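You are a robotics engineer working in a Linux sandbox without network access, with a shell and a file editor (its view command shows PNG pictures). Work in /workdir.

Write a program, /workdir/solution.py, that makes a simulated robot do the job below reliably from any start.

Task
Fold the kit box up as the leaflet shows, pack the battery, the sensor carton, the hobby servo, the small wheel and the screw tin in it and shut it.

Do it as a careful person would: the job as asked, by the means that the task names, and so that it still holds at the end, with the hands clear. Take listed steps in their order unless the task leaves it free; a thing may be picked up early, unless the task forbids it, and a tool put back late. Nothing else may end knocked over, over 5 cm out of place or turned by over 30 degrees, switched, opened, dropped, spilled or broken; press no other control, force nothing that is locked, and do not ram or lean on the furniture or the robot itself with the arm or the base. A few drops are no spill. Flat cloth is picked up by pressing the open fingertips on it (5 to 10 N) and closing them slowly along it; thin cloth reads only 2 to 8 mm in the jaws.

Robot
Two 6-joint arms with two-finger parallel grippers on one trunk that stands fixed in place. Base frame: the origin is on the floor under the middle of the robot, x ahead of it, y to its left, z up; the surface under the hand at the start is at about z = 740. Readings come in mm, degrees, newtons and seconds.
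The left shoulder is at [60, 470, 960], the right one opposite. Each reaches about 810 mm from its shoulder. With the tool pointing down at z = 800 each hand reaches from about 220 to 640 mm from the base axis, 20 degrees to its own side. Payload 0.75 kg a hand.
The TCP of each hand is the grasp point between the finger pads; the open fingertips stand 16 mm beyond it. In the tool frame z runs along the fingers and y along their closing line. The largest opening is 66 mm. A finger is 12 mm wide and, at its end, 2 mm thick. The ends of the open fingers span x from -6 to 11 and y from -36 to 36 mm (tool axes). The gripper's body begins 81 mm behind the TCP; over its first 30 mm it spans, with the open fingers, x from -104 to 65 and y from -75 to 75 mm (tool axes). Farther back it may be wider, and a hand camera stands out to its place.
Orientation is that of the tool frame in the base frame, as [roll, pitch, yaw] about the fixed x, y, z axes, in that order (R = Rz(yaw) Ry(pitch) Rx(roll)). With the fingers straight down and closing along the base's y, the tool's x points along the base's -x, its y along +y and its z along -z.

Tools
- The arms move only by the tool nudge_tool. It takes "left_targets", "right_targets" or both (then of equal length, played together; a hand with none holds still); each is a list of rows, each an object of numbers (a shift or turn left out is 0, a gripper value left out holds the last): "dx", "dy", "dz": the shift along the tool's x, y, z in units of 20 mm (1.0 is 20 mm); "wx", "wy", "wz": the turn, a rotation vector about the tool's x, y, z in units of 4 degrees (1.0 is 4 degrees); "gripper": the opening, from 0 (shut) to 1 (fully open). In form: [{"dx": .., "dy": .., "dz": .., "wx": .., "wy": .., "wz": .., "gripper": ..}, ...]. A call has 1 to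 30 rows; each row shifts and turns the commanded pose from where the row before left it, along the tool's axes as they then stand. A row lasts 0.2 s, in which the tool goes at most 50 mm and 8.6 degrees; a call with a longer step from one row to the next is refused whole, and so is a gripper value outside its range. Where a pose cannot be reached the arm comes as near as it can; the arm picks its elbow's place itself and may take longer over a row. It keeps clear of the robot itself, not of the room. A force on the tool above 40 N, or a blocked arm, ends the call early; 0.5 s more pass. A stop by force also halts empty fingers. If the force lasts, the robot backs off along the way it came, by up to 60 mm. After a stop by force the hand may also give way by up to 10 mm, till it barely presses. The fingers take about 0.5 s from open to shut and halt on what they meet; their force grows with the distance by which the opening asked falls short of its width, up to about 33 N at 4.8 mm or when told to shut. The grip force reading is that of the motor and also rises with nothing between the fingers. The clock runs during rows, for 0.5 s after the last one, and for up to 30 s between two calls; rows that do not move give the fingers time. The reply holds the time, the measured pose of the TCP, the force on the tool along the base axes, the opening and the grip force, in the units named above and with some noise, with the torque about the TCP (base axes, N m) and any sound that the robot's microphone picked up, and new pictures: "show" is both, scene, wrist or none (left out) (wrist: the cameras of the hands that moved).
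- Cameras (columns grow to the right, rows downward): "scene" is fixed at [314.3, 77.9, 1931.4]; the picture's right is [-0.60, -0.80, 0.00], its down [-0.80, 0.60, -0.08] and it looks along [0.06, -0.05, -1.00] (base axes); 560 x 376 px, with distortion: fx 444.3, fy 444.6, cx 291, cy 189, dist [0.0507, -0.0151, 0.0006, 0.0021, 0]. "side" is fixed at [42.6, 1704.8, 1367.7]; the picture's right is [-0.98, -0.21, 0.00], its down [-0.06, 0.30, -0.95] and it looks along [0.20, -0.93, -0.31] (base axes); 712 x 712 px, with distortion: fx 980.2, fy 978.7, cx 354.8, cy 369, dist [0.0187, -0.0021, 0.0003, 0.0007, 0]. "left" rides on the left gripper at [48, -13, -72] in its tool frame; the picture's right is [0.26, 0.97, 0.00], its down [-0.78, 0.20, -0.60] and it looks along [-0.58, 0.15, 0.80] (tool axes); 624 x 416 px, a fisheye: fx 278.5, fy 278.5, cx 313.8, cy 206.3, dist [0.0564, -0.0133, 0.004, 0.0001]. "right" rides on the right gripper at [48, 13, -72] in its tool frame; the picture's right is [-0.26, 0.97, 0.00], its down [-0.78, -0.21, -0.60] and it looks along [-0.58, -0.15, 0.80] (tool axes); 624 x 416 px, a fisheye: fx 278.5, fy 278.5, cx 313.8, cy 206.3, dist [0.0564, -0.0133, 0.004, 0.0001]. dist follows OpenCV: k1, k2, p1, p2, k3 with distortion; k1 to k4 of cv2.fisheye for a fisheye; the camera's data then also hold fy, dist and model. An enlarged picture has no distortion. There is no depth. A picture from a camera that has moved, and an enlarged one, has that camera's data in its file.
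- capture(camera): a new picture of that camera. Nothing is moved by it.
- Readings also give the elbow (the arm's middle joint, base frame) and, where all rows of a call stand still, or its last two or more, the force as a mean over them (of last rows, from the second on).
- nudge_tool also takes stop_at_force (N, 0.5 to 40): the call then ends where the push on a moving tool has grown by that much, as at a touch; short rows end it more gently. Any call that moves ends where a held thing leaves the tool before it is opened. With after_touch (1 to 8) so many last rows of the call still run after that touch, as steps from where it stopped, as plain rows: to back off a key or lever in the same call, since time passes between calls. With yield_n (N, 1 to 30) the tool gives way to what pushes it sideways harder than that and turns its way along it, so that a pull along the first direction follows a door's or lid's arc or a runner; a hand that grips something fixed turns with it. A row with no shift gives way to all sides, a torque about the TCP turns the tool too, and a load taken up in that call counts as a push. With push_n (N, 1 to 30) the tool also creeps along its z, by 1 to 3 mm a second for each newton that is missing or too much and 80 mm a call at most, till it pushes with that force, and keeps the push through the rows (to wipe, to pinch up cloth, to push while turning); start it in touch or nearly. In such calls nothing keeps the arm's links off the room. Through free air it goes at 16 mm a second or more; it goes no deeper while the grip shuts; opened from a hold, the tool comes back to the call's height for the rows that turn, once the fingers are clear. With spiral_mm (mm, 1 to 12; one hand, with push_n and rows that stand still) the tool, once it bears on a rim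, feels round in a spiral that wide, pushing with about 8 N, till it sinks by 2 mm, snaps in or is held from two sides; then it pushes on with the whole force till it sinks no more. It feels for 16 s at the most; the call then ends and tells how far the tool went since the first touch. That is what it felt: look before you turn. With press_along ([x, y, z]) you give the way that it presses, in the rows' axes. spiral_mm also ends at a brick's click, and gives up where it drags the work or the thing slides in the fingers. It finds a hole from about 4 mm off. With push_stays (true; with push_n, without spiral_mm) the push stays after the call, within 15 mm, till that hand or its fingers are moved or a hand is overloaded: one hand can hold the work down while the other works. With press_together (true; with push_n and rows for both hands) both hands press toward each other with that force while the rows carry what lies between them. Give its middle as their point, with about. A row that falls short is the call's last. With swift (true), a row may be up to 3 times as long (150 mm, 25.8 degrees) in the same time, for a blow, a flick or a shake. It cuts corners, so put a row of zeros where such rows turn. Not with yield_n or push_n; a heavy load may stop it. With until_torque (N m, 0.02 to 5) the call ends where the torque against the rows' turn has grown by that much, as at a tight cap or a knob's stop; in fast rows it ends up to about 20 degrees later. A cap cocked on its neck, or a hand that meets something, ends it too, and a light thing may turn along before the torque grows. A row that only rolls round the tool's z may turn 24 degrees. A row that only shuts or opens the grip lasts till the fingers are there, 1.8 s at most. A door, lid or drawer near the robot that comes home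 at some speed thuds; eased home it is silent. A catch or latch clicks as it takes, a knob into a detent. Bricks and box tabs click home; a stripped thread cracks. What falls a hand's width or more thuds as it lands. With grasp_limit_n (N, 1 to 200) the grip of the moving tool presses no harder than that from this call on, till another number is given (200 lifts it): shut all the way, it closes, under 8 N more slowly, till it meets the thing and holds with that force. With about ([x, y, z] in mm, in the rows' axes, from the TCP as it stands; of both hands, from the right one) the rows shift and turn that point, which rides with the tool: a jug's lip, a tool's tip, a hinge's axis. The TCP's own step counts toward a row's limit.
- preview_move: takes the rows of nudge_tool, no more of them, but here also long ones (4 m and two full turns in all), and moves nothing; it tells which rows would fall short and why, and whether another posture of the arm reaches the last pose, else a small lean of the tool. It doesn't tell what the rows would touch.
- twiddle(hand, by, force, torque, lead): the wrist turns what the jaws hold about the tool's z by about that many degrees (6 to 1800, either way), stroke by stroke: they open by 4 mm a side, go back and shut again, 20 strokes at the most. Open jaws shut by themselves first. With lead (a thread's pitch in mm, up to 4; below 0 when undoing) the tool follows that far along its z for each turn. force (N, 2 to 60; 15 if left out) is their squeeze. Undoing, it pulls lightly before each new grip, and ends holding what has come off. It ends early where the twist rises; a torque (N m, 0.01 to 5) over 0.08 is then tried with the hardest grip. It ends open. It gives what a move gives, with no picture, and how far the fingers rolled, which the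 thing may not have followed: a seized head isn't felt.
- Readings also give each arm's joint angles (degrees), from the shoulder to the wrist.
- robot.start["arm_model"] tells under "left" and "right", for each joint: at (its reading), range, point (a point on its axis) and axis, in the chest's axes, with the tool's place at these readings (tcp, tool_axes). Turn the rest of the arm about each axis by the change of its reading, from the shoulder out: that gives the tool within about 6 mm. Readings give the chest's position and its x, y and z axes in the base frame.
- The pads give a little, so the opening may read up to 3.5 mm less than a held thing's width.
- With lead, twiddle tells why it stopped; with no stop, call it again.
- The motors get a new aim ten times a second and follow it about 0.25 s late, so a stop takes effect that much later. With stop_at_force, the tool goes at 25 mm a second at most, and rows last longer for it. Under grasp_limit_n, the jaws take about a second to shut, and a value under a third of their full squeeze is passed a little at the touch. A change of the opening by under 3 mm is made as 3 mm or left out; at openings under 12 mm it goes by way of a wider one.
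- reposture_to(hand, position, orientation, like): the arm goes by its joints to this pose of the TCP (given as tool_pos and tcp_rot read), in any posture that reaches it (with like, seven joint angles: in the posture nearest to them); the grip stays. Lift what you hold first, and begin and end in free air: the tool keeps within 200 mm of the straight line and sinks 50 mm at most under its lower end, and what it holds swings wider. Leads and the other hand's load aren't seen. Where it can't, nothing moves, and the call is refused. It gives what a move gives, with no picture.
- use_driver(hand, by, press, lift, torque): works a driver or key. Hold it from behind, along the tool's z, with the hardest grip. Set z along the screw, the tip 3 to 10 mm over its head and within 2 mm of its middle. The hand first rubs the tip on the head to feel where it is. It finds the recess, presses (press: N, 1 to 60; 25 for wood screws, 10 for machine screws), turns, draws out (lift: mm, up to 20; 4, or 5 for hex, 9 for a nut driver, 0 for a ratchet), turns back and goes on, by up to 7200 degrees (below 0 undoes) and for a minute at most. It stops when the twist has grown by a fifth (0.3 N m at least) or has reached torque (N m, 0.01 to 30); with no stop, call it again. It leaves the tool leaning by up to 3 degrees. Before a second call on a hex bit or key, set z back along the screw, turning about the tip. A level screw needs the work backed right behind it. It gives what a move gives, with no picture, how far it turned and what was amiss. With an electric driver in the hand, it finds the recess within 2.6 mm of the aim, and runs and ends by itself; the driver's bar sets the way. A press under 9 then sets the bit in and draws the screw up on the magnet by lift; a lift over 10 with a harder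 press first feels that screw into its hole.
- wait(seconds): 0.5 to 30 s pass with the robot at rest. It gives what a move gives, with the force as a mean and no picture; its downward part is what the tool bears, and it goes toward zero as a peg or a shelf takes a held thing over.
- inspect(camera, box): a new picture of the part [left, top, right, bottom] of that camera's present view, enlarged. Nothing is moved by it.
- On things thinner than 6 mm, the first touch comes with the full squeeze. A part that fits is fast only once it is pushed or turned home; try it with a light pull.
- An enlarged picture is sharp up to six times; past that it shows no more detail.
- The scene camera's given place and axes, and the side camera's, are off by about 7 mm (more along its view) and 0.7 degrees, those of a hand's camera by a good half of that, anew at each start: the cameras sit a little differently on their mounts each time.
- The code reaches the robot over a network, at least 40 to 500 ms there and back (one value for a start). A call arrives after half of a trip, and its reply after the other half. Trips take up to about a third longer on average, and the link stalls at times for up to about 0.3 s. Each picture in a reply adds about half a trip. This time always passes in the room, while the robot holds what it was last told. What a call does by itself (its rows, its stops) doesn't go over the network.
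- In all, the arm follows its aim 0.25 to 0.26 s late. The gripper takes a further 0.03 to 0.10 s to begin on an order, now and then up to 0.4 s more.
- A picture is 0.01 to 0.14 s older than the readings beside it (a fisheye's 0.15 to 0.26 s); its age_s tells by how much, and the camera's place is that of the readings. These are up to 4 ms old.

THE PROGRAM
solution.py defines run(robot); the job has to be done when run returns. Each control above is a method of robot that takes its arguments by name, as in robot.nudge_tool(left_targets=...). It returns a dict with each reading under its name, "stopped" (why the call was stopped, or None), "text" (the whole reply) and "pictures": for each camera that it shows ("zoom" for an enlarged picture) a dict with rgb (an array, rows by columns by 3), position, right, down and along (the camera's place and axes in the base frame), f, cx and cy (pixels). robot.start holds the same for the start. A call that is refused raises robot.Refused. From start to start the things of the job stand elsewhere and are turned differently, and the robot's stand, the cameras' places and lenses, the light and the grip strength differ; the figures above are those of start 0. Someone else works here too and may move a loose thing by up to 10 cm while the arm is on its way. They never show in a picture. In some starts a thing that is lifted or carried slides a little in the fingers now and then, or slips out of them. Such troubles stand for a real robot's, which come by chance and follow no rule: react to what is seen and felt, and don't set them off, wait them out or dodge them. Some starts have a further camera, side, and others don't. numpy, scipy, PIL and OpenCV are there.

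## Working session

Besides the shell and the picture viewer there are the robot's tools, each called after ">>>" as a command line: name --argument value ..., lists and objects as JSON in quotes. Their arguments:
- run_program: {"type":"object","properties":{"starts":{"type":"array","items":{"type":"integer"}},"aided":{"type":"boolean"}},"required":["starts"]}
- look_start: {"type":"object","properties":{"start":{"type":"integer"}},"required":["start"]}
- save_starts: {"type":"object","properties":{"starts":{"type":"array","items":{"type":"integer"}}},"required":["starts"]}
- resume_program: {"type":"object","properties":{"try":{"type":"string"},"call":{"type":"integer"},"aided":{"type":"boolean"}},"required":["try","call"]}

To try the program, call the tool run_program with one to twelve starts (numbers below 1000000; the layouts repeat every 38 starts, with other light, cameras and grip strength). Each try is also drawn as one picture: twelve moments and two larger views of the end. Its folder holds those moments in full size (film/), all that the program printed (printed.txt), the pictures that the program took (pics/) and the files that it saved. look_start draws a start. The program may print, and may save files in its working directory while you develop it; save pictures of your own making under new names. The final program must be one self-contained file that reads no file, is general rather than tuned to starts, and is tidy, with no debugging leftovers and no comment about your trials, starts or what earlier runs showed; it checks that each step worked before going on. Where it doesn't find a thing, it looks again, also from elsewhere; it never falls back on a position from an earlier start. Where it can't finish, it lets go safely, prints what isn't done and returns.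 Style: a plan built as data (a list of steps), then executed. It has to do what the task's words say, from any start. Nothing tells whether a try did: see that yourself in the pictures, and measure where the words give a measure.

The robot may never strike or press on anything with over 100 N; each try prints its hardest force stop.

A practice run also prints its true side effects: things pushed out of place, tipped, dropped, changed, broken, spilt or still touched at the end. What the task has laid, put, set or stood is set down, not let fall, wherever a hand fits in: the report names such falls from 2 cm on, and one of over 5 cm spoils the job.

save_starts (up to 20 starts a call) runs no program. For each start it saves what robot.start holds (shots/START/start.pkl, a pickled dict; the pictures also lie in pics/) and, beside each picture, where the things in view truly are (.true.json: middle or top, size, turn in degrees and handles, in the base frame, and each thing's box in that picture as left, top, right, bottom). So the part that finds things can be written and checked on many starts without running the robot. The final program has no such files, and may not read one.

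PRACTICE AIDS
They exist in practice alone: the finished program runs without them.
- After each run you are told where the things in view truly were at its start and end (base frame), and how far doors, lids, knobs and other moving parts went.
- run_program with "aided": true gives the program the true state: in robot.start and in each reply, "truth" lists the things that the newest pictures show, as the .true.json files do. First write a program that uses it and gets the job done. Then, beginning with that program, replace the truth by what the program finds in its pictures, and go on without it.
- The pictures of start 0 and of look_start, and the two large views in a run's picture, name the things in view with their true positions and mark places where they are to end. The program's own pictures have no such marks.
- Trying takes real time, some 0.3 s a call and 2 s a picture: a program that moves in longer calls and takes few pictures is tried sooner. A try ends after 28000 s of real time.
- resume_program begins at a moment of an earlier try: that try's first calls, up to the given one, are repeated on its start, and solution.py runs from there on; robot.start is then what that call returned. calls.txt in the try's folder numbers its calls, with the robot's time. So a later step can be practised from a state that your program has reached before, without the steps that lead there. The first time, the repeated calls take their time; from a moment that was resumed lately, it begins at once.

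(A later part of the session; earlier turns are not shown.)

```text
truly, at the start (base frame, mm): kit box middle [474.0, -54.0, 741.0], turned 4.0 degrees; battery middle [458.0, 367.0, 749.0], turned 6.0 degrees; kit box inside top [474.0, -53.0, 743.0], turned 4.0 degrees; sensor carton middle [593.0, 356.0, 750.0], turned -173.0 degrees; hobby servo middle [351.0, 405.0, 750.0], turned -38.0 degrees; small wheel middle [423.0, -364.0, 750.0], turned -20.0 degrees; screw tin middle [615.0, -302.0, 750.0], turned -137.0 degrees; kit box left lid wing middle [348.0, 182.0, 741.0], turned to 0.0 degrees (shut 90.0, open 0.0); kit box lid middle [456.0, 186.0, 741.0], turned to 0.0 degrees (shut 90.0, open 0.0); kit box lid flap middle [447.0, 299.0, 741.0], turned to 0.0 degrees (shut 90.0, open 0.0); kit box left back ear middle [347.0, 59.0, 741.0], turned to 0.0 degrees (shut 90.0, open 0.0); kit box back wall middle [465.0, 69.0, 741.0], turned to -0.0 degrees (shut 90.0, open 0.0); kit box left side middle [356.0, -63.0, 741.0], turned to 0.0 degrees (shut 90.0, open 0.0); kit box left front ear middle [366.0, -186.0, 741.0], turned to -0.0 degrees (shut 90.0, open 0.0); kit box right lid wing middle [563.0, 198.0, 741.0], turned to 0.0 degrees (shut 90.0, open 0.0); kit box right back ear middle [583.0, 77.0, 741.0], turned to 0.0 degrees (shut 90.0, open 0.0)
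truly, at the end (base frame, mm): kit box middle [415.0, -40.0, 741.0], turned 1.0 degrees; battery middle [386.0, -36.0, 752.0], turned 2.0 degrees; kit box inside top [415.0, -39.0, 743.0], turned 1.0 degrees; sensor carton middle [451.0, 10.0, 753.0], turned 91.0 degrees; hobby servo middle [378.0, 14.0, 753.0], turned -179.0 degrees; small wheel middle [450.0, -82.0, 753.0], turned 54.0 degrees; screw tin middle [377.0, -90.0, 753.0], turned -63.0 degrees; kit box wall top middle [417.0, -134.0, 794.0], turned to 94.2 degrees (shut 90.0, open 0.0); kit box front wall middle [417.0, -137.0, 768.0], turned to 89.5 degrees (shut 90.0, open 0.0); kit box inner wall middle [417.0, -130.0, 768.0], turned to 85.1 degrees (shut 90.0, open 0.0); kit box lid flap middle [417.0, -126.0, 766.0], turned to 85.8 degrees (shut 90.0, open 0.0); kit box left front ear middle [355.0, -135.0, 768.0], turned to 89.6 degrees (shut 90.0, open 0.0); kit box right front ear middle [479.0, -132.0, 768.0], turned to 89.6 degrees (shut 90.0, open 0.0); kit box lid middle [415.0, -34.0, 791.0], turned to 94.1 degrees (shut 90.0, open 0.0); kit box left lid wing middle [331.0, -38.0, 770.0], turned to 98.0 degrees (shut 90.0, open 0.0); kit box left side middle [324.0, -43.0, 768.0], turned to 90.2 degrees (shut 90.0, open 0.0)
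truly, parts that move: kit box left lid wing turns from 90 (shut) to 0 (open) degrees: 0 at the start, 0 to 165.6 on the way, 98 at the end; kit box lid turns from 90 (shut) to 0 (open) degrees: 0 at the start, -2.7 to 94.1 on the way, 94.1 at the end; kit box lid flap turns from 90 (shut) to 0 (open) degrees: 0 at the start, 0 to 132.3 on the way, 85.8 at the end; kit box left back ear turns from 90 (shut) to 0 (open) degrees: 0 at the start, -75.4 to 158.7 on the way, 92.1 at the end; kit box back wall turns from 90 (shut) to 0 (open) degrees: -0 at the start, -0.9 to 90.5 on the way, 88 at the end; kit box left side turns from 90 (shut) to 0 (open) degrees: 0 at the start, 0 to 160 on the way, 90.2 at the end; kit box left front ear turns from 90 (shut) to 0 (open) degrees: -0 at the start, -75.4 to 154.4 on the way, 89.6 at the end; kit box right lid wing turns from 90 (shut) to 0 (open) degrees: 0 at the start, 0 to 161.8 on the way, 94.8 at the end
The box is folded, packed and shut.

start 245: the program ran to its end; ended at 1107 s after 332 calls; force stops 0; side effects: none; picture: runs/108_start245/film.png
truly, at the start (base frame, mm): kit box middle [425.0, 171.0, 741.0], turned 173.0 degrees; battery middle [368.0, 614.0, 749.0], turned 97.0 degrees; kit box inside top [424.0, 169.0, 743.0], turned 173.0 degrees; sensor carton middle [344.0, 503.0, 750.0], turned -133.0 degrees; hobby servo middle [578.0, 409.0, 750.0], turned -4.0 degrees; small wheel middle [288.0, -301.0, 750.0], turned 94.0 degrees; screw tin middle [559.0, -276.0, 750.0], turned -140.0 degrees; kit box lid middle [396.0, -69.0, 741.0], turned to 0.0 degrees (shut 90.0, open 0.0); kit box right lid wing middle [289.0, -60.0, 741.0], turned to 0.0 degrees (shut 90.0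, open 0.0); kit box back wall middle [410.0, 48.0, 741.0], turned to -0.0 degrees (shut 90.0, open 0.0); kit box right back ear middle [293.0, 63.0, 741.0], turned to 0.0 degrees (shut 90.0, open 0.0); kit box left lid wing middle [503.0, -85.0, 741.0], turned to 0.0 degrees (shut 90.0, open 0.0); kit box lid flap middle [383.0, -181.0, 741.0], turned to 0.0 degrees (shut 90.0, open 0.0); kit box inner wall middle [446.0, 352.0, 741.0], turned to -0.0 degrees (shut 90.0, open 0.0); kit box left back ear middle [528.0, 35.0, 741.0], turned to 0.0 degrees (shut 90.0, open 0.0); kit box wall top middle [443.0, 323.0, 741.0], turned to -0.0 degrees (shut 90.0, open 0.0)
truly, at the end (base frame, mm): kit box middle [415.0, 35.0, 741.0], turned 179.0 degrees; battery middle [386.0, 30.0, 752.0], turned -1.0 degrees; kit box inside top [415.0, 33.0, 743.0], turned 179.0 degrees; sensor carton middle [453.0, 76.0, 753.0], turned 90.0 degrees; hobby servo middle [380.0, 82.0, 753.0], turned 0.0 degrees; small wheel middle [448.0, -14.0, 753.0], turned 134.0 degrees; screw tin middle [380.0, -21.0, 753.0], turned -65.0 degrees; kit box wall top middle [416.0, 129.0, 795.0], turned to 84.7 degrees (shut 90.0, open 0.0); kit box front wall middle [416.0, 132.0, 768.0], turned to 89.5 degrees (shut 90.0, open 0.0); kit box inner wall middle [416.0, 125.0, 769.0], turned to 94.5 degrees (shut 90.0, open 0.0); kit box lid flap middle [416.0, 120.0, 766.0], turned to 85.5 degrees (shut 90.0, open 0.0); kit box right front ear middle [354.0, 129.0, 767.0], turned to 89.6 degrees (shut 90.0, open 0.0); kit box left front ear middle [478.0, 128.0, 768.0], turned to 89.6 degrees (shut 90.0, open 0.0); kit box lid middle [415.0, 28.0, 791.0], turned to 94.3 degrees (shut 90.0, open 0.0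); kit box right side middle [324.0, 36.0, 768.0], turned to 91.2 degrees (shut 90.0, open 0.0); kit box right lid wing middle [330.0, 32.0, 770.0], turned to 95.6 degrees (shut 90.0, open 0.0)
truly, parts that move: kit box lid turns from 90 (shut) to 0 (open) degrees: 0 at the start, -2.7 to 94.3 on the way, 94.3 at the end; kit box right lid wing turns from 90 (shut) to 0 (open) degrees: 0 at the start, 0 to 161.1 on the way, 95.6 at the end; kit box back wall turns from 90 (shut) to 0 (open) degrees: -0 at the start, -0.2 to 90.5 on the way, 87.8 at the end; kit box right back ear turns from 90 (shut) to 0 (open) degrees: 0 at the start, -71.9 to 156.8 on the way, 89.5 at the end; kit box left lid wing turns from 90 (shut) to 0 (open) degrees: 0 at the start, 0 to 169.8 on the way, 100 at the end; kit box lid flap turns from 90 (shut) to 0 (open) degrees: 0 at the start, 0 to 124.6 on the way, 85.5 at the end; kit box inner wall turns from 90 (shut) to 0 (open) degrees: -0 at the start, -0 to 100 on the way, 94.5 at the end; kit box left back ear turns from 90 (shut) to 0 (open) degrees: 0 at the start, -75.1 to 155.1 on the way, 89.5 at the end
Trouble trying to pack the battery: stopped in row 27 (left hand): the held thing left the tool; the commanded pose is now the measured one
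Trouble trying to pack the battery: stopped in row 8 (left hand): the held thing left the tool; the commanded pose is now the measured one
The box is folded, packed and shut.

start 246: the program ran to its end; ended at 657 s after 192 calls; force stops 1, the hardest at 40 N; side effects: kit box is still touched; picture: runs/108_start246/film.png
truly, at the start (base frame, mm): kit box middle [379.0, 17.0, 741.0], turned 164.0 degrees; battery middle [686.0, 201.0, 749.0], turned 162.0 degrees; kit box inside top [378.0, 16.0, 743.0], turned 164.0 degrees; sensor carton middle [447.0, 329.0, 750.0], turned 76.0 degrees; hobby servo middle [354.0, 357.0, 750.0], turned -56.0 degrees; small wheel middle [413.0, -456.0, 750.0], turned -141.0 degrees; screw tin middle [250.0, -398.0, 750.0], turned 13.0 degrees; kit box lid middle [314.0, -215.0, 741.0], turned to 0.0 degrees (shut 90.0, open 0.0); kit box left lid wing middle [417.0, -247.0, 741.0], turned to 0.0 degrees (shut 90.0, open 0.0); kit box back wall middle [346.0, -101.0, 741.0], turned to -0.0 degrees (shut 90.0, open 0.0); kit box left back ear middle [459.0, -132.0, 741.0], turned to 0.0 degrees (shut 90.0, open 0.0); kit box inner wall middle [428.0, 193.0, 741.0], turned to -0.0 degrees (shut 90.0, open 0.0); kit box wall top middle [420.0, 165.0, 741.0], turned to -0.0 degrees (shut 90.0, open 0.0); kit box right front ear middle [298.0, 167.0, 741.0], turned to -0.0 degrees (shut 90.0, open 0.0); kit box front wall middle [412.0, 136.0, 741.0], turned to -0.0 degrees (shut 90.0, open 0.0); kit box right lid wing middle [209.0, -189.0, 741.0], turned to 0.0 degrees (shut 90.0, open 0.0)
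truly, at the end (base frame, mm): kit box middle [239.0, 167.0, 816.0], turned -88.0 degrees; battery middle [686.0, 201.0, 749.0], turned 162.0 degrees; kit box inside top [241.0, 167.0, 817.0], turned -88.0 degrees; sensor carton middle [447.0, 329.0, 750.0], turned 76.0 degrees; hobby servo middle [354.0, 357.0, 750.0], turned -56.0 degrees; small wheel middle [413.0, -456.0, 750.0], turned -141.0 degrees; screw tin middle [250.0, -398.0, 750.0], turned 13.0 degrees; kit box left back ear middle [354.0, 282.0, 810.0], turned to -41.3 degrees (shut 90.0, open 0.0); kit box left lid wing middle [474.0, 283.0, 763.0], turned to 0.6 degrees (shut 90.0, open 0.0); kit box back wall middle [358.0, 171.0, 783.0], turned to 3.2 degrees (shut 90.0, open 0.0); kit box lid middle [474.0, 175.0, 762.0], turned to 3.8 degrees (shut 90.0, open 0.0); kit box left side middle [244.0, 258.0, 842.0], turned to 90.5 degrees (shut 90.0, open 0.0); kit box right back ear middle [362.0, 62.0, 808.0], turned to -38.9 degrees (shut 90.0, open 0.0); kit box lid flap middle [586.0, 179.0, 745.0], turned to 1.8 degrees (shut 90.0, open 0.0); kit box right lid wing middle [481.0, 68.0, 761.0], turned to 1.1 degrees (shut 90.0, open 0.0); kit box right side middle [250.0, 76.0, 840.0], turned to 91.5 degrees (shut 90.0, open 0.0)
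truly, parts that move: kit box lid turns from 90 (shut) to 0 (open) degrees: 0 at the start, -0.2 to 3.9 on the way, 3.8 at the end; kit box left lid wing turns from 90 (shut) to 0 (open) degrees: 0 at the start, 0 to 0.6 on the way, 0.6 at the end; kit box back wall turns from 90 (shut) to 0 (open) degrees: -0 at the start, -0 to 3.2 on the way, 3.2 at the end; kit box left back ear turns from 90 (shut) to 0 (open) degrees: 0 at the start, -75.7 to 0.1 on the way, -41.3 at the end; kit box inner wall turns from 90 (shut) to 0 (open) degrees: -0 at the start, -0 to 128.3 on the way, 72.2 at the end; kit box wall top turns from 90 (shut) to 0 (open) degrees: -0 at the start, -0.1 to 70.5 on the way, 28.8 at the end; kit box right front ear turns from 90 (shut) to 0 (open) degrees: -0 at the start, -71.8 to 152.2 on the way, 88.6 at the end; kit box front wall turns from 90 (shut) to 0 (open) degrees: -0 at the start, -0.1 to 90.6 on the way, 51.3 at the end
Trouble trying to fold down the inner wall: the tabs did not click
Trouble trying to fold down the inner wall: the tabs did not click
Trouble trying to fold down the inner wall: the tabs did not click
Trouble trying to fold down the inner wall: stopped in row 3 (right hand): the force on the tool passed its limit at 40 N (the readings are from after the stop); the commanded pose is now the measured one
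Trouble trying to fold down the inner wall: the box is not where it was
Trouble trying to fold down the inner wall: the box is not where it was
Trouble trying to fold down the inner wall: the box is not where it was
Not done: fold down the inner wall; fold in the far back ear; fold in the near back ear; fold up the near wing; fold up the far wing; fold up the flap; slide the box between the hands; pack the battery; pack the sensor carton; pack the hobby servo; pack the small wheel; pack the screw tin; see that the wings still stand; slide the box back if it was pushed; shut the lid
```

```bash
cd /workdir; cat runs/108_start246/calls.txt | sed -n '105,192p' | awk '{printf "%s:%s:%s ", $1,$2,substr($4,1,4)}'; echo; ls runs/108_start246/pics | grep png | tail -62 | tr '\n' ' '; sed -n 120,215p src/g_paths.py
```

```text
105:365.7:nudg 106:366.5:nudg 107:368.1:nudg 108:372.1:nudg 109:377.5:nudg 110:384.4:nudg 111:388.5:nudg 112:391.3:nudg 113:393.1:nudg 114:399.4:nudg 115:404.0:nudg 116:405.9:nudg 117:411.3:nudg 118:415.6:nudg 119:417.4:nudg 120:422.8:nudg 121:429.5:nudg 122:436.1:nudg 123:437.8:nudg 124:440.3:nudg 125:442.6:nudg 126:445.1:nudg 127:447.4:repo 128:449.1:repo 129:449.2:capt 130:456.4:nudg 131:457.2:nudg 132:459.4:nudg 133:460.7:nudg 134:464.7:nudg 135:470.2:nudg 136:477.0:nudg 137:481.2:nudg 138:483.8:nudg 139:485.6:nudg 140:491.9:nudg 141:498.6:nudg 142:505.2:nudg 143:506.2:nudg 144:508.0:nudg 145:513.5:nudg 146:518.6:nudg 147:520.4:nudg 148:525.7:nudg 149:532.4:nudg 150:539.0:nudg 151:540.8:nudg 152:543.0:nudg 153:545.4:nudg 154:547.8:nudg 155:550.1:repo 156:551.9:repo 157:552.0:capt 158:559.1:nudg 159:559.9:nudg 160:561.4:nudg 161:565.4:nudg 162:570.8:nudg 163:577.6:nudg 164:582.1:nudg 165:583.3:nudg 166:585.3:nudg 167:587.4:nudg 168:593.6:nudg 169:594.7:nudg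 170:597.8:nudg 171:600.6:nudg 172:603.1:repo 173:605.4:repo 174:605.5:capt 175:612.5:nudg 176:613.4:nudg 177:615.8:nudg 178:617.7:nudg 179:622.7:repo 180:623.6:repo 181:623.6:capt 182:630.8:nudg 183:631.8:nudg 184:635.2:nudg 185:637.2:nudg 186:642.6:repo 187:643.4:repo 188:643.5:capt 189:650.6:nudg 190:652.8:nudg 191:655.3:nudg 192:657.2:nudg 
011_right.png 012_left.png 012_right.png 014_left.png 014_right.png 015_left.png 015_right.png 017_right.png 024_right.png 027_left.png 028_left.png 036_left.png 037_left.png 047_left.png 048_left.png 049_left.png 051_left.png 058_left.png 059_left.png 065_left.png 066_left.png 074_left.png 075_left.png 076_left.png 083_left.png 084_left.png 089_left.png 090_left.png 094_left.png 095_left.png 096_left.png 103_left.png 104_left.png 109_left.png 110_left.png 112_left.png 113_left.png 137_scene.png 139_left.png 140_left.png 141_left.png 165_scene.png 167_left.png 168_left.png 169_left.png 170_left.png 196_scene.png 198_left.png 199_left.png 200_left.png 214_scene.png 216_left.png 217_left.png 218_left.png 221_scene.png 223_left.png 224_left.png 225_left.png 228_scene.png 230_left.png 231_left.png 232_left.png         bend.append(at(most + 1, 14, extra=press, step=.25))
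    end = KEEPS * most
    back = [at(angle, 14, .8 * (angle - end) / (most - end), step=12) for angle in np.linspace(most, end, 7)[1:]]
    u = max(0, width * cosd(end)) + 10
    return bend, back + [way((u, width - 14), step=10), way((u, width + 25))]


def square_ways(cut):
    """The outer finger nudges a wall that leans outward upright."""
    def at(u, z, force=0, **options):
        return cut.way(u, z, 4, OPENING / 2, (-force, 0), **options)
    return [at(18, 72, grip=OPENING), at(18, 38, step=12), at(-2, 38, 3, step=4, dwell=4), at(10, 38, step=4),
            at(12, 75)]


def ear_ways(box, side, end, rest, most=148, r=44., height=14.):
    """One finger sweeps a side wall's ear inward, low down; and the way back."""
    R = Cut(box, (0, 0), (side, 0), (0, end), 20).R(6)
    sign = np.sign(R[:, 1] @ box.R[:, 0] * side)

    def finger(p, opening, **options):
        return Way(p - R[:, 1] * sign * opening / 2, R, opening, **options)

    def at(angle, opening, share, off=0., **options):
        ahead = box.R @ vec(-side * cosd(angle), -end * sind(angle), 0)
        reach = max(finger_reach(R, sign, ahead), finger_reach(R, sign, ahead, 50 - height))
        p = box.point(side * (SIDE - r * sind(angle)), end * (EAR + r * cosd(angle)), height)
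        push = ahead * share * moment(47, angle + 45) / r
        return finger(p - ahead * (reach + CARD / 2 + off), opening, push=push, **options)

    outside = box.point(side * (SIDE + 54), end * (EAR + np.interp(rest, (-62, -45), (2, 30))), height)
    bend = [finger(outside + Z * 65, OPENING), finger(outside, OPENING),
            finger(box.point(side * (SIDE + 25), end * (EAR + 34), height), OPENING, step=10)]
    bend += [at(a, np.interp(a, (10, 70), (OPENING, 30)), 1, step=9) for a in np.linspace(0, most, 14)]
    last = KEEPS * most - 5
    back = [at(a, 30, .9 * (a - last) / (most - last), step=14) for a in np.linspace(most, last, 5)[1:]]
    clear = at(last, 30, 0, 8)
    return bend, back + [clear, Way(clear.p + Z * 60, R)]


def inner_point(front, over, r, off=0.):
    """A point on the inner wall's outer face, r from its crease; over: the sum of the two upper creases."""
    return (vec(0, CARD / 2) + polar(WALL, front) + polar(6.7, front + over / 2) + polar(r, front + over)
            + polar(CARD / 2 + off, front + over - 90))


def raise_ways(cut, rise):
    """The outer finger pushes front wall and inner wall up together by the raised far edge."""
    def at(u, z, push=(0, 0), tilt=4, **options):
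        return cut.way(u, z, tilt, OPENING / 2, push, **options)

    length, depth = 109., min(12, rise - .5)
    ways = [at(length + 8, rise + 35, grip=OPENING), at(length + 8, rise - depth + 3, step=10),
            at(length + 7, rise - depth, step=3), at(length, rise - depth, (-6, 0), step=2.5, dwell=2)]
    for angle in np.linspace(np.degrees(rise / length), 60, 8)[1:]:
        inward = np.interp(angle, (20, 50), (6, 3))
        push = -inward, (2 - inward * sind(angle)) / cosd(angle) - 2 * (angle > 35)
        q = polar(length, angle) - (0, np.interp(angle, (35, 60), (depth, 12)))
        ways.append(at(*q, push, step=5 if angle < 15 else 8))
    for front, over, tilt in ((70, 10, 6), (85, 15, 10), (88, 25, 14), (88, 40, 18)):
        past = front + over > 90
        r = 50 - 14 * past
        q = inner_point(front, over, r) - (0, 14 * (not past))
        ways.append(at(*q, polar(230 / (r + 6 + WALL * cosd(over)), front + over + 90), tilt, step=10))
    ways[-1].dwell = 8
    return ways + [at(10, 85, tilt=10, step=14), at(50, 85, step=14), at(80, 80, step=14), at(80, 130)]


def roll_ways(cut, front, over, r=38.):
    """The inner finger rolls the inner wall over the ears while the outer one backs the front wall."""
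    def at(front, over, tilt, force, opening=None, off=0., **options):
        angle = front + over
        q = inner_point(front, over, r, off) if angle > 90 else inner_point(front, over, 50.1, off) - (0, 50.1 - r)
        q = q + (2.3, -1) if angle < 155 else q
        opening = opening or (2 - q[0]) / cosd(tilt)
        return cut.way(*q, tilt, -opening / 2, polar(force, angle + 90), grip=opening, **options)

    def behind(front, force=0, off=0., **options):
        q = polar(38, front) + polar(CARD / 2 + off, front - 90) + (0, CARD / 2)
        return cut.way(*q, 45, OPENING / 2, polar(force, front + 90), grip=OPENING, **options)

    if over < 55:
        first = at(front, over, 24, 0, OPENING, 9)
        ways = [Way(first.p + Z * 40, first.R, OPENING), first, at(front, over, 24, 1, OPENING, step=4)]
        ways += [at(a, b, 24, force, opening, step=step, dwell=2 * (b in (55, 92))) for a, b, force, opening, step in (
            (68, over + 8, 2.5, OPENING, 10), (82, 35, 3.5, OPENING, 10), (88, 55, 6, OPENING, 8),
            (88, 75, 8, OPENING, 7), (88, 92, 10, 60, 7), (89, 110, 10, None, 5)) if a >= front and b > over]
    else:
        first = behind(front, 0, 6, step=10)
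        ways = [Way(first.p + cut.v(45, 45), first.R, OPENING), first, behind(65, 3, step=5), behind(78, 5, step=5),
                behind(88, 6, step=5, dwell=2), at(89, 92, 30, 3, step=7), at(89, 110, 22, 5, step=5)]
    return ways + [at(90, 135, 16, 8, step=5, dwell=2), at(90, 155, 8, 4, step=5), at(90, 170, 0, 0, step=4, dwell=1)]


def clamp_way(cut, tilt, z, lift=0):
    """The fingers shut on the double wall; leaning outward, they draw the inner wall up."""
```

View /workdir/runs/108_start246/film.png

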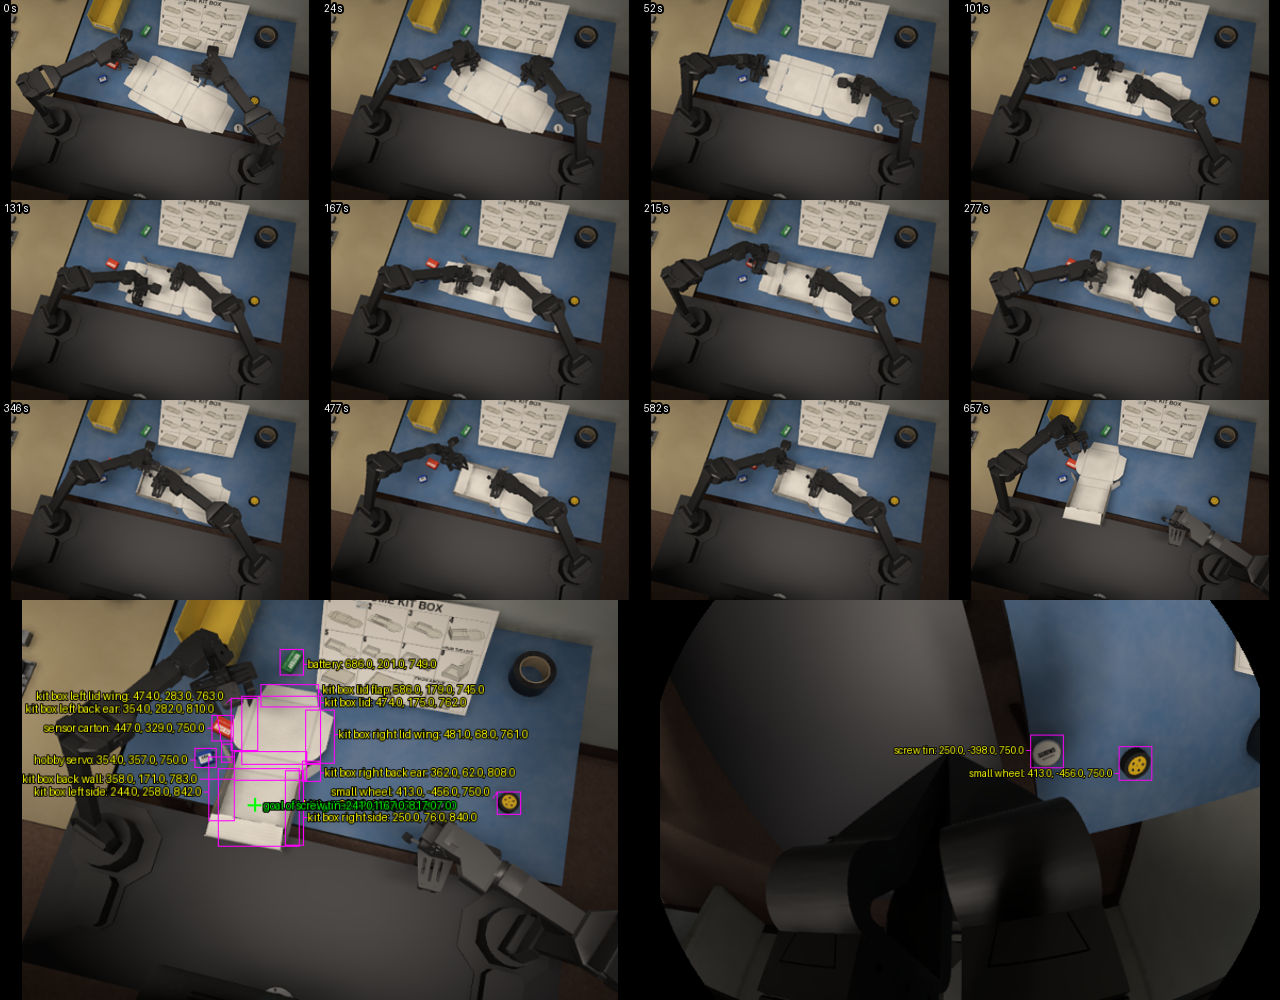

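```bash
cd /workdir; cmp solution.py tmp/final108.py && echo same; wc -l solution.py src/*.py; ls runs/108_start246 runs/108_start246/pics | head -80; cat runs/108_start246/printed.txt | head -60
```

```text
same
  2344 solution.py
    63 src/a_geom.py
   300 src/b_arm.py
   197 src/c_cam.py
   217 src/d_box.py
   212 src/e_track.py
   171 src/f_items.py
   312 src/g_paths.py
   872 src/h_job.py
  4688 total
runs/108_start246:
calls.txt
film
film.png
pics
printed.txt
solution.py

runs/108_start246/pics:
000_left.json
000_left.png
000_right.json
000_right.png
000_scene.json
000_scene.png
000_side.json
000_side.png
003_scene.json
003_scene.png
007_left.json
007_left.png
007_right.json
007_right.png
008_left.json
008_left.png
008_right.json
008_right.png
010_left.json
010_left.png
010_right.json
010_right.png
011_left.json
011_left.png
011_right.json
011_right.png
012_left.json
012_left.png
012_right.json
012_right.png
014_left.json
014_left.png
014_right.json
014_right.png
015_left.json
015_left.png
015_right.json
015_right.png
017_right.json
017_right.png
024_right.json
024_right.png
027_left.json
027_left.png
028_left.json
028_left.png
036_left.json
036_left.png
037_left.json
037_left.png
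047_left.json
047_left.png
048_left.json
048_left.png
049_left.json
049_left.png
051_left.json
051_left.png
058_left.json
058_left.png
059_left.json
059_left.png
065_left.json
065_left.png
066_left.json
066_left.png
074_left.json
074_left.png
075_left.json
075_left.png
076_left.json
Trouble trying to fold down the inner wall: the tabs did not click
Trouble trying to fold down the inner wall: the tabs did not click
Trouble trying to fold down the inner wall: the tabs did not click
Trouble trying to fold down the inner wall: stopped in row 3 (right hand): the force on the tool passed its limit at 40 N (the readings are from after the stop); the commanded pose is now the measured one
Trouble trying to fold down the inner wall: the box is not where it was
Trouble trying to fold down the inner wall: the box is not where it was
Trouble trying to fold down the inner wall: the box is not where it was
Not done: fold down the inner wall; fold in the far back ear; fold in the near back ear; fold up the near wing; fold up the far wing; fold up the flap; slide the box between the hands; pack the battery; pack the sensor carton; pack the hobby servo; pack the small wheel; pack the screw tin; see that the wings still stand; slide the box back if it was pushed; shut the lid
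```

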